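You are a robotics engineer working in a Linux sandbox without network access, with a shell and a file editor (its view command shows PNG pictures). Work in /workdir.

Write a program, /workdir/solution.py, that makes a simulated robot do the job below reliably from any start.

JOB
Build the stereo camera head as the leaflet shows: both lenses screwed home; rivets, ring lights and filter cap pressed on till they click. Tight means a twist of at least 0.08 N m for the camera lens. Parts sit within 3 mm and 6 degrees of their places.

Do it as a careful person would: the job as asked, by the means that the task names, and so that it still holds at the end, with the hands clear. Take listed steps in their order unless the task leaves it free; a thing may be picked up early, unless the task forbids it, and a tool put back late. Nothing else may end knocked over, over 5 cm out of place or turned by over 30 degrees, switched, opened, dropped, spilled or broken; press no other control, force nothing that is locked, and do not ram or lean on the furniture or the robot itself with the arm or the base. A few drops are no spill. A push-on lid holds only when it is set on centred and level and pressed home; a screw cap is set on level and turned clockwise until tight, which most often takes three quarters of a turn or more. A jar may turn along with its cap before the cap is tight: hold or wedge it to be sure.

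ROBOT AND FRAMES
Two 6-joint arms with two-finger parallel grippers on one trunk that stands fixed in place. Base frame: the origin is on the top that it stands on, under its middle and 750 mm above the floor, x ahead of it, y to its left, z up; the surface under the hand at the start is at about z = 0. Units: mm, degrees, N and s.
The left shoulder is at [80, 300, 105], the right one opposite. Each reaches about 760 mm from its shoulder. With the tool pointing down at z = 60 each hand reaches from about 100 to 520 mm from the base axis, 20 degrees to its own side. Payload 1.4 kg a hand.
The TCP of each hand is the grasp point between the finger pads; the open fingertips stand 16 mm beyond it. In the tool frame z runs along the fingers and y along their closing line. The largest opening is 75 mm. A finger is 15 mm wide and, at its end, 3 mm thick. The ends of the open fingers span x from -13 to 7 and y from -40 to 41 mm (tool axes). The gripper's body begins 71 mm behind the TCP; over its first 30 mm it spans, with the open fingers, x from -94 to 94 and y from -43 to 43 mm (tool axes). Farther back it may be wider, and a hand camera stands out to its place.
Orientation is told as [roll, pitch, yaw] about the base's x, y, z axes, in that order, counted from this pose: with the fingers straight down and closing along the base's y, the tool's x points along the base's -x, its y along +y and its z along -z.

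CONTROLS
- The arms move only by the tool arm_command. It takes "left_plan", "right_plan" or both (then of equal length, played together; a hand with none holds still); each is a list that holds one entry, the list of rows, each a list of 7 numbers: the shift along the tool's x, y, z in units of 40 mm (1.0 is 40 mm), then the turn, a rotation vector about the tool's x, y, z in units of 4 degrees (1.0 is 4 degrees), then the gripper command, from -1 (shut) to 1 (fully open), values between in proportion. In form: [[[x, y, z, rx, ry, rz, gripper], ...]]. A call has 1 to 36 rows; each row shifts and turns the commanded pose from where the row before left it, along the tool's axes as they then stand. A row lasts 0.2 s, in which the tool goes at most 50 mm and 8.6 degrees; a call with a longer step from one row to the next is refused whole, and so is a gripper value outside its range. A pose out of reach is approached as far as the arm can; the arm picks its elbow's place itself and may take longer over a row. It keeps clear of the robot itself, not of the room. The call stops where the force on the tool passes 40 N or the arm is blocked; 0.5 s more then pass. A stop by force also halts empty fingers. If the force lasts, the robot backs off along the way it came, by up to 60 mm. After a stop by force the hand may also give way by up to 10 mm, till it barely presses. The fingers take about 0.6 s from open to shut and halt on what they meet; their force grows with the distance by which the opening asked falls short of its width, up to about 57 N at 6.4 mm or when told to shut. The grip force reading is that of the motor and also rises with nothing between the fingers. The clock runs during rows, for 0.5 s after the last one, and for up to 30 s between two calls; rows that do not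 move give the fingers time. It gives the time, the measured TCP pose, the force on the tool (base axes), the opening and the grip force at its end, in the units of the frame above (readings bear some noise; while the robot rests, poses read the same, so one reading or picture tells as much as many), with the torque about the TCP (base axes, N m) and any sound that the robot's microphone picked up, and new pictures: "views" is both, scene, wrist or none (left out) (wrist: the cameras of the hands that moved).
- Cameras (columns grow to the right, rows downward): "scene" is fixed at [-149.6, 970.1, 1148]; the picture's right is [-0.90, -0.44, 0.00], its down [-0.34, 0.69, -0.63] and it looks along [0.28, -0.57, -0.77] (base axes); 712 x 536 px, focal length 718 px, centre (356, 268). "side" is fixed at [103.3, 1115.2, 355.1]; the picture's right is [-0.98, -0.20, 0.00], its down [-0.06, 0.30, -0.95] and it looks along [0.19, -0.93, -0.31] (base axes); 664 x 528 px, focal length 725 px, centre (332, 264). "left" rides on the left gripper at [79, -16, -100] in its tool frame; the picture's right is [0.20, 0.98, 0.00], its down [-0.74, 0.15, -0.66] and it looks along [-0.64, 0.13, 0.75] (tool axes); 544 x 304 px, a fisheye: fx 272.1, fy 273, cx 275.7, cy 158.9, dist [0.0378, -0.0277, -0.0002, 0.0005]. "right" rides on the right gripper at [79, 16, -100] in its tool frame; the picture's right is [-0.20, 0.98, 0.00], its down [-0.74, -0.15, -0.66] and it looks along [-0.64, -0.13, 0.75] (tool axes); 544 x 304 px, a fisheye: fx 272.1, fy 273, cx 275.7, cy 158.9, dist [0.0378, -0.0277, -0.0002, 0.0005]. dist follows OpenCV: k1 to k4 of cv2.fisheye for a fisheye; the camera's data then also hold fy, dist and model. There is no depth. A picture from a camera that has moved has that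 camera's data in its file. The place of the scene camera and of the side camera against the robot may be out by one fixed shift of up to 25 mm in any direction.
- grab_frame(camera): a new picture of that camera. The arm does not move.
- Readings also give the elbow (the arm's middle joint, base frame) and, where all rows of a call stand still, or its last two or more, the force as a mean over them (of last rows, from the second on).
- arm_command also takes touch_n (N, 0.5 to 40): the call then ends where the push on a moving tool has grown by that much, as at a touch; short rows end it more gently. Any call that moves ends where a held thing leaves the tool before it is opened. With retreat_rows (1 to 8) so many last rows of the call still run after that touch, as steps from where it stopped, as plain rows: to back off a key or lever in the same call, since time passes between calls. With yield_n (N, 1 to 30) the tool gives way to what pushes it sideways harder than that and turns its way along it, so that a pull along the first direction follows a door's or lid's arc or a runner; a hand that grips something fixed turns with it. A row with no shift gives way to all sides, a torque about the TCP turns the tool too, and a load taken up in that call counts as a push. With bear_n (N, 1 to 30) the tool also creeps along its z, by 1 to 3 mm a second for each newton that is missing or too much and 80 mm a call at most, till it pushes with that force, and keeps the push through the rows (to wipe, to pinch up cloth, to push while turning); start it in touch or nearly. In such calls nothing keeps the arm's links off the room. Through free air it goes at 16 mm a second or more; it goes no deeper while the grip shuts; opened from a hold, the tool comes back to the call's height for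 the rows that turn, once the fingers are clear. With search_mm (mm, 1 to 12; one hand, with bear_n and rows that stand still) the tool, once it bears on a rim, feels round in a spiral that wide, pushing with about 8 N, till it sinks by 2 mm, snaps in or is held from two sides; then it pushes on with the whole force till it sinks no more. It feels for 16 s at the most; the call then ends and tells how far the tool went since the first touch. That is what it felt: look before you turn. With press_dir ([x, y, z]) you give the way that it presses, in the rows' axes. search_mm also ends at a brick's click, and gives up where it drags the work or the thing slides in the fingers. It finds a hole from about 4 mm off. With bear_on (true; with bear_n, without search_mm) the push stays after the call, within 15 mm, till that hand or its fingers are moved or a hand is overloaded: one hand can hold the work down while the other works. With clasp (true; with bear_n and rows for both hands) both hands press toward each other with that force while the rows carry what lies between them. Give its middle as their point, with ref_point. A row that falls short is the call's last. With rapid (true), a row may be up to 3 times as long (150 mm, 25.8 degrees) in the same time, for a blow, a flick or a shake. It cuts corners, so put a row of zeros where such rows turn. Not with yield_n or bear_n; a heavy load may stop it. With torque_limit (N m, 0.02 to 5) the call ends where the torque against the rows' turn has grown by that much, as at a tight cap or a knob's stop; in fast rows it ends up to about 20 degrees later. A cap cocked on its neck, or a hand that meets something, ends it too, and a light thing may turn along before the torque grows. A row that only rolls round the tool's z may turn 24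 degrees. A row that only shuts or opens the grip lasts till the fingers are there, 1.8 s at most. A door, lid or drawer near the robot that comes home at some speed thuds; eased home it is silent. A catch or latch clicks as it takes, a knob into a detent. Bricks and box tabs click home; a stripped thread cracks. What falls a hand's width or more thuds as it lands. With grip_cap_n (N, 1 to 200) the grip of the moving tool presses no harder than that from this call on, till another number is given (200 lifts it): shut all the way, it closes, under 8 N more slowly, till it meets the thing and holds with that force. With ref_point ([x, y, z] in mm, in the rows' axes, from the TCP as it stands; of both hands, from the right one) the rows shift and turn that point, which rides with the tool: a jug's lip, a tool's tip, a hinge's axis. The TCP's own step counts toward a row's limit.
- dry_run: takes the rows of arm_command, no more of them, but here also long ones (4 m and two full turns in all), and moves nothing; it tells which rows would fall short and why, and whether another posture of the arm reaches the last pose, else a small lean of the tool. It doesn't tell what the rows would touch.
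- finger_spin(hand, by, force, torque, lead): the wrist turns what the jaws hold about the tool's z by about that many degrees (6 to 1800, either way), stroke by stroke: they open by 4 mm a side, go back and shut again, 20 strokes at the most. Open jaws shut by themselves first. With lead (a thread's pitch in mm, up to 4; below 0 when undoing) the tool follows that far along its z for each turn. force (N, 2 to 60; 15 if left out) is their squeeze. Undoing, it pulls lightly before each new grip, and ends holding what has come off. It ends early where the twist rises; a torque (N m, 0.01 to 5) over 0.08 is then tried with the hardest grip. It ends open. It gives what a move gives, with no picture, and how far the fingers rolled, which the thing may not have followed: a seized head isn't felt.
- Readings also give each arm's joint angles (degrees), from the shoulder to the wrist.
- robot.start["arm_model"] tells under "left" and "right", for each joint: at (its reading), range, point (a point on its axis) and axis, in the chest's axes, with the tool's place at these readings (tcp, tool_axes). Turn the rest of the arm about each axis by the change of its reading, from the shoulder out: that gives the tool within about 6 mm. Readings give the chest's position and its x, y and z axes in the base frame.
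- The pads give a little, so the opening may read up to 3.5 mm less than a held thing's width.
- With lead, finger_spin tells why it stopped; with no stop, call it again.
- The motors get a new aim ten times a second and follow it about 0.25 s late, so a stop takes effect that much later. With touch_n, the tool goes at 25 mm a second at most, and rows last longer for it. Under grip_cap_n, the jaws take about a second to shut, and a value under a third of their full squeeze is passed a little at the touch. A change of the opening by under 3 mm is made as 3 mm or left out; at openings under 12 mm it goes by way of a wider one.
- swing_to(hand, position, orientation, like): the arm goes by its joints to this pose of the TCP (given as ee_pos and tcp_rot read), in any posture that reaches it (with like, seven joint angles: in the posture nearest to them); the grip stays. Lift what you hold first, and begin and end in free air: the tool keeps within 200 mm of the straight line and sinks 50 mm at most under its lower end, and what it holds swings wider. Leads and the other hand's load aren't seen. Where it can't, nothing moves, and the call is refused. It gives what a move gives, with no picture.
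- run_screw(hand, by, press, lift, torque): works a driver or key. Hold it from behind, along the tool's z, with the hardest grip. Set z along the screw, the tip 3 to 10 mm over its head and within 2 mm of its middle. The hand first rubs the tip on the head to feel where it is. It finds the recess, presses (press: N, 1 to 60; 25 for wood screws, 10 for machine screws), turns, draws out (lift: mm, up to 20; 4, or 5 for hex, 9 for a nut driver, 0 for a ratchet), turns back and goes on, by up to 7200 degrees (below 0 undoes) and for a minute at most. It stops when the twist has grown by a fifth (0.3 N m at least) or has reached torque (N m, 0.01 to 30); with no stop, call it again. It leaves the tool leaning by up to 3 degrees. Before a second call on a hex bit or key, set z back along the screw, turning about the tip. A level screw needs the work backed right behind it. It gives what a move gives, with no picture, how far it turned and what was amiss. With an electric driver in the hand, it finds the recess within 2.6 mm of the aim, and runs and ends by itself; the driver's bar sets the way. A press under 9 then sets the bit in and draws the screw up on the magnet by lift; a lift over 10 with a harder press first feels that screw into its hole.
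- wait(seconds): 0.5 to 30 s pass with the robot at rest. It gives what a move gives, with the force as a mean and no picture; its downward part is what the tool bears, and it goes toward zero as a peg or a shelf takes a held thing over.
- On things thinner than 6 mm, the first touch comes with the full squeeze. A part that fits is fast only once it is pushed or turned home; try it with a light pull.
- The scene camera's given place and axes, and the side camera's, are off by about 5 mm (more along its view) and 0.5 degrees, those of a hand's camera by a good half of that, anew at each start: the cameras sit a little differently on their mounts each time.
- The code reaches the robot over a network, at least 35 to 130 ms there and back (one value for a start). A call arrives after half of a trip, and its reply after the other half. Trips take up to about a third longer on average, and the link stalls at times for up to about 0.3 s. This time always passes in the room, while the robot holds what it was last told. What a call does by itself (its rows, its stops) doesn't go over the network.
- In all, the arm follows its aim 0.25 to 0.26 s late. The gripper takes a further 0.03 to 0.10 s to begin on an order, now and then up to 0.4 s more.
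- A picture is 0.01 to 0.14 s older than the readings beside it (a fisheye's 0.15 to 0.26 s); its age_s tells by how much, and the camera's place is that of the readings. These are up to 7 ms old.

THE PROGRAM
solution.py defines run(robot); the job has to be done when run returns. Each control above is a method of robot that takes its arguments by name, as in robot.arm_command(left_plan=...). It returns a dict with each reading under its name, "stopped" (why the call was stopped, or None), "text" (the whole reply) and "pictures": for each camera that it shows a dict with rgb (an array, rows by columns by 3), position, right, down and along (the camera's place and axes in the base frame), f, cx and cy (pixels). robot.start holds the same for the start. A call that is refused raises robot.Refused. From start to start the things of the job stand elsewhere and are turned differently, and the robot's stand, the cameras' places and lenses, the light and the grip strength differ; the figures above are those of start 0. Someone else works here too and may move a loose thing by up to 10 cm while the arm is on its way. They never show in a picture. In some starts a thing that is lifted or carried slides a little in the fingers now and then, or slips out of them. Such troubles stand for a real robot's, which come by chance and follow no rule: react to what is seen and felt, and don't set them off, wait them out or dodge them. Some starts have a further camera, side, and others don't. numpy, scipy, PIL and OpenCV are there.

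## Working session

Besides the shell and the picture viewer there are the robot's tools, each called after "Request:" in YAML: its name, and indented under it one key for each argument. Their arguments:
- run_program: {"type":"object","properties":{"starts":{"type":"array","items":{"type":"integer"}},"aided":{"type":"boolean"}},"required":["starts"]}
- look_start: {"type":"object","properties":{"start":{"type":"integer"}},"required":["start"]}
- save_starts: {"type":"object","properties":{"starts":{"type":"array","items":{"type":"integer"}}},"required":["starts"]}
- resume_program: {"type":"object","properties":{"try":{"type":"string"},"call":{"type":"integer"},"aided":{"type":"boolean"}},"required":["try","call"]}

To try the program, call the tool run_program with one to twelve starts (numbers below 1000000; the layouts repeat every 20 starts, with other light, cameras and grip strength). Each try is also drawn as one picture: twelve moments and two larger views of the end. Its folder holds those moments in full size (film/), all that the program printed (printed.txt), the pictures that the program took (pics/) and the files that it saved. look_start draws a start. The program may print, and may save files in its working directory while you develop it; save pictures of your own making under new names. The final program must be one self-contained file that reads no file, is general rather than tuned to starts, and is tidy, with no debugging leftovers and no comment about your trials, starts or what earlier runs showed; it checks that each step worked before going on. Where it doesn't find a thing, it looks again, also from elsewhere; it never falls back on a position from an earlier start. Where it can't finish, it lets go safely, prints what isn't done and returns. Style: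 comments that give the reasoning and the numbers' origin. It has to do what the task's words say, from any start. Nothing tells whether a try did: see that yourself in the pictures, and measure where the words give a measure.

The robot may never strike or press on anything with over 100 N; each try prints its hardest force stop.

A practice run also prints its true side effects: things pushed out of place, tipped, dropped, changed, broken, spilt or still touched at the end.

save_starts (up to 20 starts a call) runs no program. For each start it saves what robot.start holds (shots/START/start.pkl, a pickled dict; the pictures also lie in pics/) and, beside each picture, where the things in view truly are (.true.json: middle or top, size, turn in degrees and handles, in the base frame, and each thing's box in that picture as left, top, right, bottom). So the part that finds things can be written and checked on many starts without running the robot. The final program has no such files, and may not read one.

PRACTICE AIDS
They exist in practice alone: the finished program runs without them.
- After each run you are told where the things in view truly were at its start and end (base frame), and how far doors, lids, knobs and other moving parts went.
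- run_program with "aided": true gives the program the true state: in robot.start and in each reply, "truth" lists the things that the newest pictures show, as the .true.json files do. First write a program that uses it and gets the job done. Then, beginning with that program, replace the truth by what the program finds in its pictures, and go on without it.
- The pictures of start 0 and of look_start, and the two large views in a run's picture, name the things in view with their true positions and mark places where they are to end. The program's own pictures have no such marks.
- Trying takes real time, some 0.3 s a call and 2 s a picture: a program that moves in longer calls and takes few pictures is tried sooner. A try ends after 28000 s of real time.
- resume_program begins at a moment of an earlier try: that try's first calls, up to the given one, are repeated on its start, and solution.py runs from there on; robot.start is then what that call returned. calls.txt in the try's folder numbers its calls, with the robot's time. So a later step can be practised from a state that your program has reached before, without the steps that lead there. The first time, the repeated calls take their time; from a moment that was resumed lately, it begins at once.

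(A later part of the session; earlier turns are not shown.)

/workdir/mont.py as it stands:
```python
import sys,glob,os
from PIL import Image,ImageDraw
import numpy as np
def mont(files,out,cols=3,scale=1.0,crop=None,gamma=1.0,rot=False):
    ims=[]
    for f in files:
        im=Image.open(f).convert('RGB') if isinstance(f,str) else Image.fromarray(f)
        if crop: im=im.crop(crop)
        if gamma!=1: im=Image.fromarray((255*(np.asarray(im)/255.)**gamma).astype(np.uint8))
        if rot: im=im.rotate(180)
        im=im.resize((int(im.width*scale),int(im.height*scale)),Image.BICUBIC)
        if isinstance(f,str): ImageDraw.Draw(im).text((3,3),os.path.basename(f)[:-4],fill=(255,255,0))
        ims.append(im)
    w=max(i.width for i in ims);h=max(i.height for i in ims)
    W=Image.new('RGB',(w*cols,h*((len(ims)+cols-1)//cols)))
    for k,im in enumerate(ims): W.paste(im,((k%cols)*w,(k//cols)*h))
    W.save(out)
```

View /workdir/tmp/b.png

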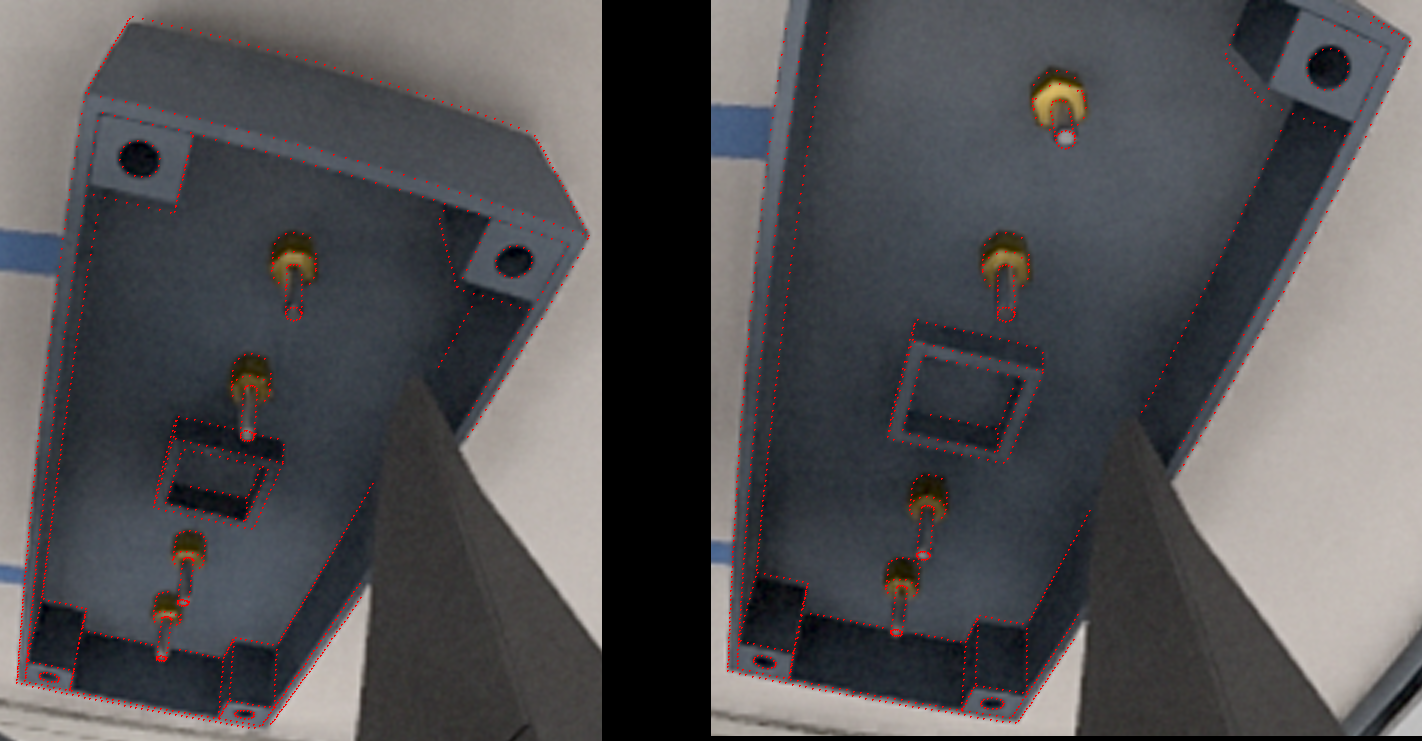

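```bash
cd /workdir; ls; wc -l src/* dev/* kin.py explib.py; cat src/a_geom.py src/b_shape.py
```

```text
dev
exp1.py
exp2.py
explib.py
kin.py
mont.py
pics
runs
shots
solution.py
src
start0
tmp
   78 src/a_geom.py
  197 src/b_shape.py
  206 src/c_view.py
   77 dev/common.py
   23 dev/f1.py
   10 dev/f2.py
   44 dev/f3.py
   21 dev/m1.py
   17 dev/m2.py
   39 kin.py
   31 explib.py
  743 total
import copy
import math

import cv2
import numpy as np
from scipy.spatial import ConvexHull
from scipy.spatial.transform import Rotation

# ---------------------------------------------------------------------------------------------
# Poses are 4 x 4 matrices in mm. A "twist" is a shift in mm and a turn in degrees.
# ---------------------------------------------------------------------------------------------

FINGERS_DOWN = np.diag([-1.0, 1.0, -1.0])   # the tool's axes at roll = pitch = yaw = 0
UP = np.array([0.0, 0.0, 1.0])


def turn(vector):
    """Rotation matrix of a rotation vector in degrees."""
    return cv2.Rodrigues(np.radians(np.asarray(vector, float)))[0]


def turn_of(R):
    """Rotation vector in degrees of a rotation matrix."""
    return np.degrees(Rotation.from_matrix(R).as_rotvec())


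def frame(p=(0, 0, 0), R=np.eye(3)):
    T = np.eye(4)
    T[:3, :3], T[:3, 3] = R, p
    return T


def flat(x=0.0, y=0.0, z=0.0, yaw=0.0):
    return frame((x, y, z), turn((0, 0, yaw)))


def inv(T):
    return frame(-T[:3, :3].T @ T[:3, 3], T[:3, :3].T)


def apply(T, points):
    return np.asarray(points, float) @ T[:3, :3].T + T[:3, 3]


def moved(T, twist):
    """T shifted along and turned about the outer frame's axes, round its own origin."""
    return frame(T[:3, 3] + twist[:3], turn(twist[3:]) @ T[:3, :3])


def gap(A, B):
    """The twist that takes A to B."""
    return np.r_[B[:3, 3] - A[:3, 3], turn_of(B[:3, :3] @ A[:3, :3].T)]


def raised(T, dz):
    return frame(T[:3, 3] + dz * UP, T[:3, :3])


def wrap(angle, period=360.0):
    return (angle + period / 2) % period - period / 2


def yaw_of(T):
    """Heading of a thing or of the tool; the y axis serves for both."""
    return math.degrees(math.atan2(-T[0, 1], T[1, 1]))


def tilt_of(T):
    return math.degrees(math.acos(np.clip(T[2, 2], -1, 1)))


def norm(v):
    return float(np.linalg.norm(v))


def tool_down(p, yaw, pitch=0.0):
    """Tool pose with the fingers down; a pitch below 0 swings them away from the camera."""
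    return frame(p, turn((0, 0, yaw)) @ turn((0, pitch, 0)) @ FINGERS_DOWN)


# ---------------------------------------------------------------------------------------------
# Shapes. Every part is a stack of upright prisms with holes; the fingers are convex hulls.
# An edge is cut into pieces of a few mm, and each piece is looked at in SUB places.
# ---------------------------------------------------------------------------------------------

SUB = 4
PIECE = 4.0


def line_pieces(a, b, count=None):
    """Points and tangents, pieces x SUB x 3 each, of the straight edge from a to b."""
    a, b = np.asarray(a, float), np.asarray(b, float)
    count = count or max(1, round(norm(b - a) / PIECE))
    share = (np.arange(count * SUB).reshape(count, SUB, 1) + 0.5) / (count * SUB)
    points = a + share * (b - a)
    return points, np.broadcast_to((b - a) / norm(b - a), points.shape)


class Circle:
    def __init__(self, diameter, x=0.0, y=0.0):
        self.r, self.c = diameter / 2, np.array([x, y], float)

    def holds(self, p):
        return ((p[..., :2] - self.c) ** 2).sum(-1) < self.r ** 2

    def span(self, o, d):
        """From which t to which t the rays o + t d run inside."""
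        o, d = o[:2] - self.c, d[:, :2]
        a, b = (d * d).sum(1) + 1e-12, d @ o
        half = np.sqrt(np.maximum(b * b - a * (o @ o - self.r ** 2), 0))
        return (-b - half) / a, (-b + half) / a

    def rim(self, z):
        count = max(8, round(2 * np.pi * self.r / PIECE))
        a = (np.arange(count * SUB).reshape(count, SUB) + 0.5) * 2 * np.pi / (count * SUB)
        x, y, zero = np.cos(a), np.sin(a), 0 * a
        return [(np.stack([self.c[0] + self.r * x, self.c[1] + self.r * y, zero + z], -1),
                 np.stack([-y, x, zero], -1))]

    def corners(self):
        return []

    def flanks(self, eye):
        """Where the outline of the round side runs as seen from the eye."""
        v = eye[:2] - self.c
        if norm(v) < 1.05 * self.r:
            return []
        a, b = math.atan2(v[1], v[0]), math.acos(self.r / norm(v))
        return [self.c + self.r * np.array([math.cos(a + s), math.sin(a + s)]) for s in (b, -b)]


class Rectangle:
    def __init__(self, length, width, x=0.0, y=0.0):
        self.h, self.c = np.array([length, width], float) / 2, np.array([x, y], float)

    def holds(self, p):
        return (np.abs(p[..., :2] - self.c) < self.h).all(-1)

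    def span(self, o, d):
        d = np.where(np.abs(d[:, :2]) < 1e-9, 1e-9, d[:, :2])
        a, b = (self.c - self.h - o[:2]) / d, (self.c + self.h - o[:2]) / d
        return np.minimum(a, b).max(1), np.maximum(a, b).min(1)

    def rim(self, z):
        c = self.corners()
        return [line_pieces(np.r_[c[i - 1], z], np.r_[c[i], z]) for i in range(4)]

    def corners(self):
        return self.c + self.h * np.array([[1, 1], [-1, 1], [-1, -1], [1, -1]])


class Prism:
    """An outline drawn up from one height to another. weight says how far its edges are trusted."""

    def __init__(self, outline, foot, top, holes=(), weight=1.0):
        self.outline, self.foot, self.top, self.holes, self.weight = outline, foot, top, holes, weight

    def holds(self, p):
        inside = (p[..., 2] > self.foot) & (p[..., 2] < self.top) & self.outline.holds(p)
        for hole in self.holes:
            inside &= ~hole.holds(p)
        return inside

    def crossed(self, o, d, end):
        """How much of each ray, from t = 0 to end, lies in the material."""
        dz = np.where(np.abs(d[:, 2]) < 1e-9, 1e-9, d[:, 2])
        a, b = (self.foot - o[2]) / dz, (self.top - o[2]) / dz
        near, far = self.outline.span(o, d)
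        near = np.maximum(np.maximum(near, np.minimum(a, b)), 0)
        far = np.minimum(np.minimum(far, np.maximum(a, b)), end)
        length = np.maximum(far - near, 0)
        for hole in self.holes:
            a, b = hole.span(o, d)
            length = length - np.maximum(np.minimum(b, far) - np.maximum(a, near), 0)
        return length

    def shifted(self, offset):
        def carry(shape):
            other = copy.copy(shape)
            other.c = shape.c + offset[:2]
            return other
        return Prism(carry(self.outline), self.foot + offset[2], self.top + offset[2],
                     [carry(h) for h in self.holes], self.weight)


class Hull:
    """A convex solid round given points. It only hides things."""

    def __init__(self, points):
        self.planes = np.unique(ConvexHull(points).equations.round(6), axis=0)

    def crossed(self, o, d, end):
        slope, out = d @ self.planes[:, :3].T, self.planes[:, :3] @ o + self.planes[:, 3]
        t = -out / np.where(np.abs(slope) < 1e-9, 1e-9, slope)
        near = np.where(slope <= -1e-9, t, 0).max(1)
        far = np.where(slope > -1e-9, t, np.inf).min(1)
        return np.maximum(np.minimum(far, end) - np.maximum(near, 0), 0)


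def hidden(solids, eye, points):
    """Which points the solids hide from the eye; the last 0.7 mm of a ray may graze its own edge."""
    d = points - eye
    reach = np.linalg.norm(d, axis=1)
    d = d / reach[:, None]
    covered = np.zeros(len(points), bool)
    for solid in solids:
        covered |= solid.crossed(eye, d, reach - 0.7) > 0.02
    return covered


class Body:
    """Prisms that move as one, with the edges that a picture can show of them."""

    def __init__(self, prisms):
        self.prisms = list(prisms)
        edges = []
        for prism in self.prisms:
            for shape in (prism.outline, *prism.holes) if prism.weight else ():
                runs = shape.rim(prism.top) + shape.rim(prism.foot)
                runs += [line_pieces(np.r_[c, prism.foot], np.r_[c, prism.top]) for c in shape.corners()]
                edges += [(p, t, np.full(len(p), prism.weight)) for p, t in runs]
        points, tangents, weights = (np.concatenate(part) for part in zip(*edges))
        # Probe the four quadrants round each piece: one full is a ridge, three a groove (its
        # shade is soft, so it counts less), two or four a seam that no picture shows.
        t = tangents[:, 1]
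        across = np.where(np.abs(t[:, 2:]) > 0.5, [1.0, 0, 0], np.cross(t, UP))
        over = np.cross(t, across)
        full = 0
        for a in (-0.1, 0.1):
            for b in (-0.1, 0.1):
                probe = points[:, 1] + a * across + b * over
                full = full + np.any([prism.holds(probe) for prism in self.prisms], axis=0)
        keep = full % 2 == 1
        self.edges = points[keep], tangents[keep], (weights * np.where(full == 3, 0.3, 1))[keep]

    def seen_from(self, eye):
        """Points, tangents and weights of the pieces that the body itself doesn't hide."""
        edges = [self.edges]
        for prism in self.prisms:
            if prism.weight and isinstance(prism.outline, Circle):
                for c in prism.outline.flanks(eye):
                    p, t = line_pieces(np.r_[c, prism.foot], np.r_[c, prism.top])
                    edges.append((p, t, np.full(len(p), prism.weight)))
        points, tangents, weights = (np.concatenate(part) for part in zip(*edges))
        shown = ~hidden(self.prisms, eye, points[:, ::SUB - 1].reshape(-1, 3)).reshape(-1, 2).any(1)
        return points[shown], tangents[shown], weights[shown]


class Fingers:
    """Both fingers in the tool's frame, as the hand camera's pictures show them: wedges 13 mm wide
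    and 2.8 mm thick at the tip, with an upright front and a back that slopes away from the camera."""

    TIP = 16.0
    LEVELS = [(TIP, -7.0, 2.8, 2.8), (-10.7, -30.7, 7.5, 5.0), (-52.0, -68.0, 24.3, 14.0), (-66.0, -68.0, 25.5, 14.0)]
    FRONT = 5.9     # LEVELS: z, x of the back, thickness at the front and at the back

    def __init__(self, opening, margin=0.0):
        self.prisms, runs = [], []
        for side in (1, -1):
            def at(x, y, z):
                return np.array([x, side * (opening / 2 + y), z])
            rings = [[at(self.FRONT + margin, -margin, z), at(self.FRONT + margin, front + margin, z),
                      at(back - margin, -margin, z), at(back - margin, rear + margin, z)]
                     for z, back, front, rear in self.LEVELS]
            for corner in rings[0]:
                corner[2] += margin
            self.prisms += [Hull(rings[0] + rings[1]), Hull(rings[1] + rings[2] + rings[3])]
            tip, knee, root = rings[:3]
            runs += [line_pieces(tip[0], tip[1]), line_pieces(tip[0], tip[2]), line_pieces(tip[1], knee[1]),
                     line_pieces(knee[1], (2 * root[1] + knee[1]) / 3), line_pieces(tip[2], knee[2])]
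        points, tangents = (np.concatenate(part) for part in zip(*runs))
        self.edges = points, tangents, np.ones(len(points))

    def seen_from(self, eye):
        return self.edges
```

```bash
cd /workdir; cat src/c_view.py dev/common.py dev/m1.py dev/m2.py
```

```text
# ---------------------------------------------------------------------------------------------
# Pictures, and the fit of a body's edges to them.
# ---------------------------------------------------------------------------------------------

GRAIN = 1.6             # a step of fewer grey levels per pixel than this may be the picture's grain
WAYS = 8                # directions of edges that the search tells apart
BLURS = (6, 3, 1.5)     # pixels by which an edge may be missed in the search's three rounds


def step_size(slope):
    """Size of a change of colour. Hue counts double: shade and gloss hardly alter it."""
    grey = slope.mean(-1, keepdims=True)
    return np.sqrt(grey[..., 0] ** 2 + 4 * ((slope - grey) ** 2).mean(-1))


class View:
    """One picture. camera is the camera's pose (x right, y down, z along) in the working frame."""

    def __init__(self, picture, camera=None):
        self.rgb = picture["rgb"].astype(np.float32)
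        self.height, self.width = self.rgb.shape[:2]
        self.f = np.array([picture["f"], picture.get("fy", picture["f"])])
        self.c = np.array([picture["cx"], picture["cy"]])
        self.dist = picture.get("dist")
        if camera is None:
            axes = np.c_[picture["right"], picture["down"], picture["along"]]
            camera = frame(picture["position"], Rotation.from_matrix(axes).as_matrix())
        self.camera = camera
        self.blind = np.zeros((self.height, self.width), bool)
        self.maps = None
        self.covers = []    # (solids, their pose in the camera's frame) that stand in front of things

    def pixels(self, p):
        """Where points given in the camera's frame show."""
        if self.dist is None:
            return p[..., :2] / np.maximum(p[..., 2:], 1e-3) * self.f + self.c
        r = np.hypot(p[..., 0], p[..., 1]) + 1e-9
        a = np.minimum(np.arctan2(r, p[..., 2]), 1.45)
        k, s = self.dist, a * a
        bent = a * (1 + s * (k[0] + s * (k[1] + s * (k[2] + s * k[3]))))
        return p[..., :2] * (bent / r)[..., None] * self.f + self.c

    def project(self, points):
        return self.pixels(apply(inv(self.camera), points))

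    def rays(self, uv):
        """Unit rays in the camera's frame."""
        m = (np.asarray(uv, float) - self.c) / self.f
        if self.dist is None:
            d = np.concatenate([m, np.ones(m.shape[:-1] + (1,))], -1)
            return d / np.linalg.norm(d, axis=-1, keepdims=True)
        bent = np.linalg.norm(m, axis=-1, keepdims=True) + 1e-9
        k, a = self.dist, bent
        for _ in range(6):
            s = a * a
            a = bent / (1 + s * (k[0] + s * (k[1] + s * (k[2] + s * k[3]))))
        return np.concatenate([m / bent * np.sin(a), np.cos(a)], -1)

    def on_plane(self, uv, z):
        d = self.rays(uv) @ self.camera[:3, :3].T
        return self.camera[:3, 3] + d * (z - self.camera[2, 3]) / np.minimum(d[..., 2:], -1e-3)

    def inside(self, uv, margin=3):
        ok = (uv > margin).all(-1) & (uv[..., 0] < self.width - 1 - margin) & (uv[..., 1] < self.height - 1 - margin)
        at = np.where(ok[..., None], uv + 0.5, 0).astype(int)
        return ok & ~self.blind[at[..., 1], at[..., 0]]

    def sample(self, uv, image=None):
        flat_uv = uv.reshape(-1, uv.shape[-2], 2).astype(np.float32)
        values = cv2.remap(self.rgb if image is None else image, flat_uv, None, cv2.INTER_LINEAR,
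                           borderMode=cv2.BORDER_REPLICATE)
        return values.reshape(uv.shape[:-1] + values.shape[2:])

    def outline(self, body, T, others=()):
        """The pieces of a body at pose T that this picture shows: points, tangents and weights."""
        to_camera = inv(self.camera) @ T
        points, tangents, weights = body.seen_from(inv(to_camera)[:3, 3])
        keep = self.inside(self.pixels(apply(to_camera, points))).all(1)
        points, tangents, weights = points[keep], tangents[keep], weights[keep]
        for solids, pose in self.covers + [(b.prisms, inv(self.camera) @ P) for b, P in others]:
            ends = apply(inv(pose) @ to_camera, points[:, ::SUB - 1].reshape(-1, 3))
            keep = ~hidden(solids, inv(pose)[:3, 3], ends).reshape(-1, 2).any(1)
            points, tangents, weights = points[keep], tangents[keep], weights[keep]
        return points, tangents, weights

    def traces(self, T, points, tangents):
        """Pixels and unit normals of edge points of a body at pose T."""
        to_camera = inv(self.camera) @ T
        uv = self.pixels(apply(to_camera, points))
        along = self.pixels(apply(to_camera, points + 0.1 * tangents)) - uv
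        along /= np.linalg.norm(along, axis=-1, keepdims=True) + 1e-9
        return uv, along[..., ::-1] * [-1, 1]

    def steps(self, uv, normals, reach):
        """How sharply the colour changes across each piece, at offsets of half a pixel out to reach."""
        offsets = np.arange(-reach - 1.5, reach + 1.6, 0.5)
        profile = self.sample(uv[:, :, None] + normals[:, :, None] * offsets[:, None]).mean(1)
        slope = (profile[:, 4:] + profile[:, 3:-1] - profile[:, 1:-3] - profile[:, :-4]) / 3
        return offsets[2:-2], step_size(slope)

    def edge_maps(self):
        """For each blur and direction: how clearly an edge runs that way near each pixel, 0 to 1."""
        if self.maps is None:
            smooth = cv2.GaussianBlur(self.rgb, (0, 0), 0.9)
            dx, dy = (cv2.Sobel(smooth, cv2.CV_32F, k, 1 - k, scale=1 / 8) for k in (1, 0))
            xx, yy = step_size(dx) ** 2, step_size(dy) ** 2
            xy = (step_size(dx + dy) ** 2 - xx - yy) / 2
            size = np.sqrt(xx + yy)
            clear = np.maximum(size - 1.0, 0) / (size + 3.0)
            sharp = []
            for a in np.arange(WAYS) * np.pi / WAYS:
                c, s = math.cos(a), math.sin(a)
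                sharp.append(clear * ((c * c * xx + 2 * c * s * xy + s * s * yy) / (xx + yy + 1e-6)) ** 3)
            self.maps = []
            for blur in BLURS:
                reach = np.ones((2 * int(blur / 2) + 1,) * 2, np.uint8)
                self.maps.append(np.array([cv2.GaussianBlur(cv2.dilate(m, reach), (0, 0), blur / 3) for m in sharp]))
        return self.maps


def nearest_steps(view, uv, normals, reach):
    """For each piece the offset in pixels of the likeliest edge, and its strength (0 for none)."""
    offsets, step = view.steps(uv, normals, reach)
    middle = step[:, 1:-1]
    peak = (middle >= step[:, :-2]) & (middle > step[:, 2:]) & (middle > GRAIN)
    merit = np.where(peak, np.sqrt(middle) * np.exp(-0.5 * (offsets[1:-1] / (0.7 * reach)) ** 2), 0)
    k, rows = merit.argmax(1) + 1, np.arange(len(uv))
    a, b, c = step[rows, k - 1], step[rows, k], step[rows, k + 1]
    offset = offsets[k] + 0.25 * (a - c) / np.minimum(a - 2 * b + c, -1e-6)
    found = merit.max(1) > 0
    return np.where(found, offset, 0), np.where(found, b, 0)


class Fit:
    """A body's pose as a picture shows it. share: how much of the edges looked for was found."""

    def __init__(self, pose, share=0.0, count=0, information=np.zeros((6, 6))):
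        self.pose, self.share, self.count, self.information = pose, share, count, information


def spread(shift, rise, tilt, yaw):
    """Covariance of a twist from its standard deviations in mm and degrees."""
    return np.diag(np.square([shift, shift, rise, tilt, tilt, yaw], dtype=float))


def pixel_slopes(view, T, points):
    """How the pixels of a body's points go with a twist of the body."""
    uv = view.project(apply(T, points))
    return np.stack([(view.project(apply(moved(T, 0.01 * e), points)) - uv) / 0.01 for e in np.eye(6)], -1)


def refine(view, body, T, doubt, others=(), reaches=(3, 2, 2, 1.5), prior=None):
    """Draw a body's edges onto the picture's. doubt: covariance of its pose round prior."""
    prior = T if prior is None else prior
    stiffness = np.linalg.inv(doubt)
    for turn_no, reach in enumerate(reaches):
        if turn_no % 2 == 0:
            points, tangents, weights = view.outline(body, T, others)
            if len(points) < 6:
                return Fit(T)
            shifts = pixel_slopes(view, T, points.mean(1))
        uv, normals = view.traces(T, points, tangents)
        slopes = np.einsum("nk,nkj->nj", normals.mean(1), shifts)
        offset, strength = nearest_steps(view, uv, normals, reach)
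        # A clear edge is placed to 0.5 px, counting what its neighbours share; a faint one worse.
        trust = weights * strength ** 2 / (strength ** 2 + 4.0 ** 2) / 0.5 ** 2
        pull, twist = gap(T, prior), np.zeros(6)
        for width in (1.0, 0.6, 0.4, 0.4):
            w = trust / (1 + ((offset - slopes @ twist) / (width * reach)) ** 2) ** 2
            information = slopes.T @ (slopes * w[:, None])
            twist = np.linalg.solve(information + stiffness, slopes.T @ (w * offset) + stiffness @ pull)
        T = moved(T, twist)
    agree = strength / (strength + 1.0) * np.exp(-0.5 * ((offset - slopes @ twist) / 0.7) ** 2)
    return Fit(T, float(agree @ weights / weights.sum()), len(points), information)


def search(view, body, T, doubt, others=(), tries=3):
    """Find a body that may lie many pixels from T: try poses at random within the doubt, breed the
    best against ever sharper edge maps, and refine the few that differ."""
    points, tangents, weights = view.outline(body, T, others)
    if len(points) < 8:
        return Fit(T)
    random = np.random.default_rng(0)
    some = random.permutation(np.flatnonzero(weights >= 0.5 * weights.max()))[:160]
    uv, normals = (a[:, 1] for a in view.traces(T, points[some], tangents[some]))
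    shifts = pixel_slopes(view, T, points[some, 1])
    slopes = np.einsum("nk,nkj->nj", normals, shifts)
    metric, stiffness = slopes.T @ slopes / len(some), np.linalg.inv(doubt)
    way = np.round(np.arctan2(normals[:, 1], normals[:, 0]) * WAYS / np.pi).astype(int) % WAYS
    twists = random.multivariate_normal(np.zeros(6), 1.3 * doubt, 3000)
    for level, (blur, keep) in enumerate(zip(BLURS, (40, 24, 24))):
        at = (uv + np.tensordot(twists, shifts, (1, 2)) + 0.5).astype(int)
        merit = view.edge_maps()[level][way, at[..., 1].clip(0, view.height - 1), at[..., 0].clip(0, view.width - 1)]
        merit = merit.mean(1) - 0.002 * ((twists @ stiffness) * twists).sum(1)
        best = []
        for twist in twists[np.argsort(-merit)[:600]]:
            # Near copies of a better pose would crowd out the other candidates.
            if len(best) < keep and all((twist - b) @ metric @ (twist - b) > (0.7 * blur) ** 2 for b in best):
                best.append(twist)
        step = np.linalg.inv(stiffness + metric / (0.45 * blur) ** 2)
        twists = (np.array(best)[:, None] + random.multivariate_normal(np.zeros(6), step, 60)).reshape(-1, 6)
    fits = [refine(view, body, moved(T, twist), doubt, others, prior=T) for twist in best[:tries]]
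    return max(fits, key=lambda f: f.share * min(1, f.count / (0.6 * len(points)))
               - 0.002 * gap(T, f.pose) @ stiffness @ gap(T, f.pose))
import glob,json,os,pickle,sys,time
import numpy as np
from PIL import Image
np.set_printoptions(precision=2,suppress=True,linewidth=220)
sys.path.insert(0,'/workdir')
from mont import mont
for _f in sorted(glob.glob('/workdir/src/*.py')): exec(compile(open(_f).read(),_f,'exec'))
def loadpic(png):
    p=json.load(open(png[:-4]+'.json')); p['rgb']=np.asarray(Image.open(png).convert('RGB')); return p
def overlay(view,items,s=3,crop=None,gamma=0.65,pad=25):
    im=(255*(view.rgb/255)**gamma).astype(np.uint8)
    im=cv2.resize(im,None,fx=s,fy=s,interpolation=cv2.INTER_CUBIC); allu=[]
    for it in items:
        body,T=it[:2]; col=it[2] if len(it)>2 else (255,0,0)
        p,t,w=view.outline(body,T,[i[:2] for i in items if i[0] is not body or i[1] is not T])
        if not len(p): continue
        uv,n=view.traces(T,p,t); allu.append(uv.reshape(-1,2))
        for u in uv[:,1::2].reshape(-1,2):
            x,y=((u+0.5)*s-0.5).round().astype(int); im[y,x]=col
            if s>=3: im[y,min(x+1,im.shape[1]-1)]=col; im[min(y+1,im.shape[0]-1),x]=col
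    if crop=='auto' and allu:
        u=np.concatenate(allu); crop=(*np.maximum(u.min(0)-pad,0),*(u.max(0)+pad))
    if crop is not None and crop!='auto':
        c=[int(v*s) for v in crop]; im=im[c[1]:c[3],c[0]:c[2]]
    return np.ascontiguousarray(im)
def mount0(h):
    s=1 if h=='left' else -1
    R=np.c_[[0.203*s,0.979,0],[-0.739,0.153*s,-0.657],[-0.643,0.133*s,0.754]]
    return frame([78.7,-16.2*s,-100],Rotation.from_matrix(R).as_matrix())
def rpose(r,h):
    return frame(r[h+'_ee_pos'],Rotation.from_euler('xyz',r[h+'_tcp_rot'],degrees=True).as_matrix()@FINGERS_DOWN)
def logviews(run,h):
    log=pickle.load(open(f'/workdir/runs/{run}/log.pkl','rb')); E=[e['r'] for e in log if h in e['r'].get('pictures',{})]
    r=[r for r in E if r[h+'_grip_width']>70]
    Ms=[]
    for x in r[:5]:
        v=View(x['pictures'][h],mount0(h)); f=search(v,Fingers(x[h+'_grip_width']),np.eye(4),np.diag(np.square([2.5,2.5,2.5,.3,.3,.3]))); Ms.append((f.share,f.pose))
    M=inv(max(Ms,key=lambda a:a[0])[1])@mount0(h)
    out=[]
    for x in E:
        v=View(x['pictures'][h],rpose(x,h)@M); v.covers=[(Fingers(x[h+'_grip_width'],0.8).prisms,inv(M))]; v.blind[256:]=True; v.r=x; v.M=M; out.append(v)
    return out,[(round(a,2),gap(np.eye(4),b)) for a,b in Ms]
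def camdoubt(view,T,mm=5,deg=2.5):
    # object twist caused by tool error about the TCP
    tcp=(view.camera@inv(view.M))[:3,3]; d=T[:3,3]-tcp
    A=np.eye(6); A[:3,3:]=-np.array([[0,-d[2],d[1]],[d[2],0,-d[0]],[-d[1],d[0],0]])*np.pi/180
    return A@spread(mm,mm,deg,deg)@A.T
def truth(run,name):
    s=int(run.split('start')[1])%20; T={}
    for f in glob.glob(f'/workdir/shots/{s}/pics/*.true.json'):
        for t in json.load(open(f))['things']:
            if t['name']==name: T[tuple(t['centre'])]=flat(*t['centre'][:2],t['foot_top_z'][0],t['yaw'])
    return list(T.values())
def bundle(make,D,free,items,rounds=(3,2,2,1.5),sig=3.0):
    """items: [view,T,doubt,prior,others]"""
    D=dict(D); D0=dict(D)
    for reach in rounds:
        B=make(D); Bp=[make({**D,k:D[k]+1e-3}) for k in free]
        H=np.eye(len(free))/sig**2; g=np.array([D0[k]-D[k] for k in free])/sig**2; shares=[]
        for it in items:
            v,T,doubt,prior,others=it
            f=refine(v,B,T,doubt,others,prior=prior,reaches=(reach,reach)); it[1]=T=f.pose; shares.append(f.share)
            p,t,w=v.outline(B,T,others)
            if len(p)<8: continue
            uv,n=v.traces(T,p,t); o,s=nearest_steps(v,uv,n,reach)
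            Jp=np.einsum('nk,nkj->nj',n.mean(1),pixel_slopes(v,T,p.mean(1))); Jd=[]
            eye=(inv(T)@v.camera)[:3,3]
            for b in Bp:
                p2=b.seen_from(eye)[0]; d=np.linalg.norm(p[:,None,1]-p2[None,:,1],axis=-1); k=d.argmin(1)
                Jd.append(np.where(d.min(1)<0.01,((v.project(apply(T,p2[k]))-uv)*n).sum(-1).mean(1)/1e-3,0))
            Jd=np.array(Jd).T; W=w*s**2/(s**2+16)/0.25/(1+(o/(0.7*reach))**2)**2
            S=np.linalg.inv(doubt); Hpp=Jp.T@(Jp*W[:,None])+S; Hdp=Jd.T@(Jp*W[:,None]); gp=Jp.T@(W*o)+S@gap(T,prior)
            H+=Jd.T@(Jd*W[:,None])-Hdp@np.linalg.solve(Hpp,Hdp.T); g+=Jd.T@(W*o)-Hdp@np.linalg.solve(Hpp,gp)
        d=np.linalg.solve(H,g); sd=np.sqrt(np.diag(np.linalg.inv(H)))
        for k,x in zip(free,d): D[k]+=x
    print(' '.join(f'{k}={D[k]:.2f}({s:.2f})' for k,s in zip(free,sd)),'share %.2f'%np.mean(shares))
    return D
from common import *
def housing(d):
    g=lambda k:d[k]
    P=[Prism(Rectangle(200,86),0,g('floor')),Prism(Rectangle(200,86),g('floor'),42,[Rectangle(200-2*g('wall'),86-2*g('wall'))])]
    for sx in(-1,1):
        for sy in(-1,1):
            w=g('post'); P.append(Prism(Rectangle(w,w,sx*(100-g('wall')-w/2),sy*(43-g('wall')-w/2)),g('floor'),g('posttop'),[Circle(g('hd'),sx*g('hx'),sy*g('hy'))]))
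        for x in (g('p1'),g('p2')):
            P.append(Prism(Circle(g('sd'),sx*x,0),g('floor'),g('st')))
            P.append(Prism(Circle(g('pd'),sx*x,0),g('st'),g('pt')))
    P.append(Prism(Rectangle(g('so'),g('so')),g('floor'),g('sz'),[Rectangle(g('si'),g('si'))]))
    return Body(P)
D=dict(floor=3,wall=3,post=15,posttop=41.9,hd=7,hx=89.5,hy=32.5,p1=33,p2=66,sd=9,st=11,pd=3.5,pt=26,so=27,si=21,sz=11)
if __name__=='__main__':
    B=housing(D); out=[]
    for n in ['015','016','017','025']:
        v=View(loadpic(f'/workdir/runs/004_start4/pics/{n}_left.png'))
        T=flat(261,246,0,173)
        t=time.time(); f=refine(v,B,T,[10,10,10,5,5,5],reaches=(16,16,12,12,8,8,6,6,4,4,3,3,2,2,1.5)); print(time.time()-t,gap(T,f.pose),f.share,f.count,f.spread)
        out.append(overlay(v,[(B,T,(0,255,0))],1,None)); out.append(overlay(v,[(B,f.pose)],1,None))
    mont(out,'/workdir/tmp/a.png',2,1.3)
from m1 import *
D.update(floor=16,st=24,pt=40,sz=24,post=15,hx=90,hy=33,p1=34,p2=66,wall=3,hd=6.5,pd=3.8,sd=8.5)
items=[];S=[]
B=housing(D)
for run in ['004_start4','005_start0','005_start12','005_start7','005_start14']:
    vs,ms=logviews(run,'left'); 
    T=truth(run,'camera housing')[0]
    for v in vs:
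        if len(v.outline(B,T)[0])<300: continue
        t=time.time(); d=camdoubt(v,T); f=search(v,B,T,d); 
        print("%.2f"%f.share,end=" ")
        items.append([v,f.pose,d,T,()]);S.append(f.share)
mont([overlay(i[0],[(B,i[1])],1) for i in items[:20]],'/workdir/tmp/a.png',4,0.8)
pickle.dump([i[1] for i in items],open('/workdir/tmp/h.pkl','wb'))
D=bundle(housing,D,[k for k in D if k!="posttop"],[i for i,s in zip(items,S) if s>0.55],(3,2,2,1.5,1.5))
B=housing(D)
mont([overlay(i[0],[(B,i[1])],3,'auto',pad=5) for i in items[1:3]],'/workdir/tmp/b.png',2,1)
```

```bash
cd /workdir; cat kin.py explib.py mont.py; ls runs runs/004_start4 runs/004_start4/pics | head -120
```

```text
import numpy as np
from scipy.spatial.transform import Rotation as Rot
R0=np.diag([-1.,1,-1])
J=[0,1,3,4,5,6]
def rotv(v):
    return Rot.from_rotvec(v).as_matrix()
def logr(R):
    return Rot.from_matrix(R).as_rotvec()
def T_(R,p):
    T=np.eye(4); T[:3,:3]=R; T[:3,3]=p; return T
def pose(r,h):
    return T_(Rot.from_euler('xyz',r[h+'_tcp_rot'],degrees=True).as_matrix()@R0, r[h+'_ee_pos'])
def tool(p,yaw=0,pitch=0,roll=0):
    return T_(Rot.from_euler('xyz',[roll,pitch,yaw],degrees=True).as_matrix()@R0,p)
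class Kin:
    def __init__(s,start,h):
        m=start['arm_model'][h]; c=np.array(start['chest position'])
        s.at=np.array(m['at'])[J]; s.rng=np.array(m['range'])[J]
        s.pt=np.array(m['point'])[J]+c; s.ax=np.array(m['axis'])[J]; s.ax/=np.linalg.norm(s.ax,axis=1)[:,None]
        s.T0=T_(Rot.from_matrix(np.array(m['tool_axes']).T).as_matrix(),np.array(m['tcp'])+c)
    def fk(s,q,jac=False):
        T=np.eye(4); A=[];P=[]
        for i in range(6):
            A.append(T[:3,:3]@s.ax[i]); P.append(T[:3,:3]@s.pt[i]+T[:3,3])
            R=rotv(s.ax[i]*np.radians(q[i]-s.at[i])); T=T@T_(R,s.pt[i]-R@s.pt[i])
        T=T@s.T0
        if not jac: return T
        A=np.array(A);P=np.array(P)
        return T,np.vstack([np.cross(A,T[:3,3]-P).T*np.pi/180,A.T])
    def ik(s,T,q):
        q=np.array(q,float)
        for i in range(60):
            F,Jm=s.fk(q,True)
            e=np.r_[T[:3,3]-F[:3,3],np.degrees(logr(T[:3,:3]@F[:3,:3].T))]
            if np.abs(e).max()<1e-3: return q,True
            d=np.linalg.solve(Jm.T@Jm+1e-4*np.eye(6),Jm.T@e)
            q+=d*min(1,20/np.abs(d).max())
        return q,False
    def ok(s,q,m=1): return bool(np.all(q>s.rng[:,0]+m) and np.all(q<s.rng[:,1]-m))
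import pickle, time
LOG=[]
class Arm:
    def __init__(s,robot,h):
        s.robot=robot; s.h=h; s.K=Kin(robot.start,h); s.r=robot.start
        s.Tc=pose(s.r,h); s.q=np.array(s.r[h+'_joint angles'])[J]; s.g=s.r[h+'_grip_width']/37.5-1
    def send(s,Ts,g=None,tag='',**kw):
        if g is not None: s.g=g
        rows=[];T0=s.Tc
        for T in Ts:
            D=np.linalg.inv(s.Tc)@T
            rows.append([*map(float,D[:3,3]/40),*map(float,np.degrees(logr(D[:3,:3]))/4),float(s.g)]); s.Tc=T
        r=s.robot.arm_command(**{s.h+'_plan':[rows]},**kw)
        s.r=r; s.q=s.K.ik(s.Tc,s.q)[0]
        LOG.append(dict(h=s.h,tag=tag,T0=T0,Ts=Ts,kw=kw,r=r))
        if r['stopped']: print('STOP',r['stopped'])
        return r
    def line(s,T,step=35,deg=7):
        A=s.Tc; w=logr(A[:3,:3].T@T[:3,:3]); n=int(max(1,np.ceil(max(np.linalg.norm(T[:3,3]-A[:3,3])/step,np.degrees(np.linalg.norm(w))/deg))))
        return [T_(A[:3,:3]@rotv(w*k/n),A[:3,3]+(T[:3,3]-A[:3,3])*k/n) for k in range(1,n+1)]
    def go(s,T,g=None,tag='',step=35,**kw):
        q,ok=s.K.ik(T,s.q)
        if not(ok and s.K.ok(q)): print('unreachable',tag,q); return None
        Ts=s.line(T,step)+[T]
        while len(Ts)>36: s.send(Ts[:36],g); Ts=Ts[36:]
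        r=s.send(Ts,g,tag,**kw); s.show(tag); return r
    def show(s,tag):
        r=s.r;h=s.h; M=pose(r,h)
        print(tag,r['clock'],'p',M[:3,3],'dp',M[:3,3]-s.Tc[:3,3],'dq',s.K.ik(M,s.q)[0]-s.q,'F',r[h+'_contact_force'],'w',r[h+'_grip_width'],r[h+'_gripper_force'],r['stopped'] or '',r.get('sound',''))
np.set_printoptions(precision=2,suppress=True,linewidth=220)
def save(): pickle.dump(LOG,open('log.pkl','wb'))
import sys,glob,os
from PIL import Image,ImageDraw
import numpy as np
def mont(files,out,cols=3,scale=1.0,crop=None,gamma=1.0,rot=False):
    ims=[]
    for f in files:
        im=Image.open(f).convert('RGB') if isinstance(f,str) else Image.fromarray(f)
        if crop: im=im.crop(crop)
        if gamma!=1: im=Image.fromarray((255*(np.asarray(im)/255.)**gamma).astype(np.uint8))
        if rot: im=im.rotate(180)
        im=im.resize((int(im.width*scale),int(im.height*scale)),Image.BICUBIC)
        if isinstance(f,str): ImageDraw.Draw(im).text((3,3),os.path.basename(f)[:-4],fill=(255,255,0))
        ims.append(im)
    w=max(i.width for i in ims);h=max(i.height for i in ims)
    W=Image.new('RGB',(w*cols,h*((len(ims)+cols-1)//cols)))
    for k,im in enumerate(ims): W.paste(im,((k%cols)*w,(k//cols)*h))
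    W.save(out)
runs:
002_start4
003_start4
004_start4
005_start0
005_start12
005_start14
005_start7

runs/004_start4:
calls.txt
film
film.png
log.pkl
pics
printed.txt
solution.py

runs/004_start4/pics:
000_left.json
000_left.png
000_right.json
000_right.png
000_scene.json
000_scene.png
000_side.json
000_side.png
001_left.json
001_left.png
002_left.json
002_left.png
003_left.json
003_left.png
004_left.json
004_left.png
005_left.json
005_left.png
007_left.json
007_left.png
008_left.json
008_left.png
009_left.json
009_left.png
011_left.json
011_left.png
012_left.json
012_left.png
015_left.json
015_left.png
016_left.json
016_left.png
017_left.json
017_left.png
018_left.json
018_left.png
020_left.json
020_left.png
022_left.json
022_left.png
023_left.json
023_left.png
025_left.json
025_left.png
027_right.json
027_right.png
029_right.json
029_right.png
030_right.json
030_right.png
031_right.json
031_right.png
032_right.json
032_right.png
034_right.json
034_right.png
036_right.json
036_right.png
037_right.json
037_right.png
```

```bash
cd /workdir; python -c "
from mont import *
f=sorted(glob.glob('runs/004_start4/pics/0*_left.png'))[1:]
mont(f[:9],'tmp/a.png',3,1.1,gamma=0.7); mont(f[9:],'tmp/b.png',3,1.1,gamma=0.7)
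f=sorted(glob.glob('runs/004_start4/pics/0*_right.png'))
mont(f,'tmp/c.png',3,1.1,gamma=0.7)
"; ls start0/pics; cat shots/4/pics/000_scene.true.json | head -c 1500
```

```text
000_left.json
000_left.png
000_right.json
000_right.png
000_scene.json
000_scene.png
000_side.json
000_side.png
{"time_s": 0.0, "things": [{"name": "camera housing", "centre": [261.0, 246.0, 21.0], "size": [200.0, 86.0, 42.0], "yaw": 173.0, "tilt": 0, "foot_top_z": [0.0, 42.0], "box": [266, 208, 376, 303]}, {"name": "dot projector", "centre": [235.0, 589.0, 25.0], "size": [20.0, 20.0, 42.0], "yaw": -87.0, "tilt": 0, "foot_top_z": [4.0, 46.0]}, {"name": "face plate", "centre": [390.0, 528.0, 28.0], "size": [200.0, 86.0, 20.0], "yaw": -87.0, "tilt": 0, "foot_top_z": [18.0, 38.0], "box": [224, 116, 317, 181]}, {"name": "sensor board", "centre": [298.0, 569.0, 18.0], "size": [44.0, 36.0, 3.0], "yaw": -87.0, "tilt": 0, "foot_top_z": [16.0, 19.0], "box": [213, 152, 239, 172]}, {"name": "lens mount", "centre": [238.0, 525.0, 17.0], "size": [42.0, 30.0, 26.0], "yaw": -87.0, "tilt": 0, "foot_top_z": [4.0, 30.0], "box": [206, 179, 231, 201]}, {"name": "sensor board", "centre": [302.0, 479.0, 18.0], "size": [44.0, 36.0, 3.0], "yaw": -87.0, "tilt": 0, "foot_top_z": [16.0, 19.0], "box": [242, 172, 269, 192]}, {"name": "lens mount", "centre": [241.0, 460.0, 17.0], "size": [42.0, 30.0, 26.0], "yaw": -87.0, "tilt": 0, "foot_top_z": [4.0, 30.0], "box": [228, 195, 253, 217]}, {"name": "push rivet", "centre": [261.0, -116.0, 21.0], "size": [15.0, 15.0, 29.0], "yaw": -90.0, "tilt": 0, "foot_top_z": [6.0, 35.0], "box": [473, 366, 483, 377]}, {"name": "push rivet", "centre": [261.0, -166.0, 21.0], "size": [15.0, 15.0, 29.0], "yaw": -90.0, "tilt": 0, "foot_top_z": [6.0, 35.0], "box": [498, 385, 509, 396]}, {
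```

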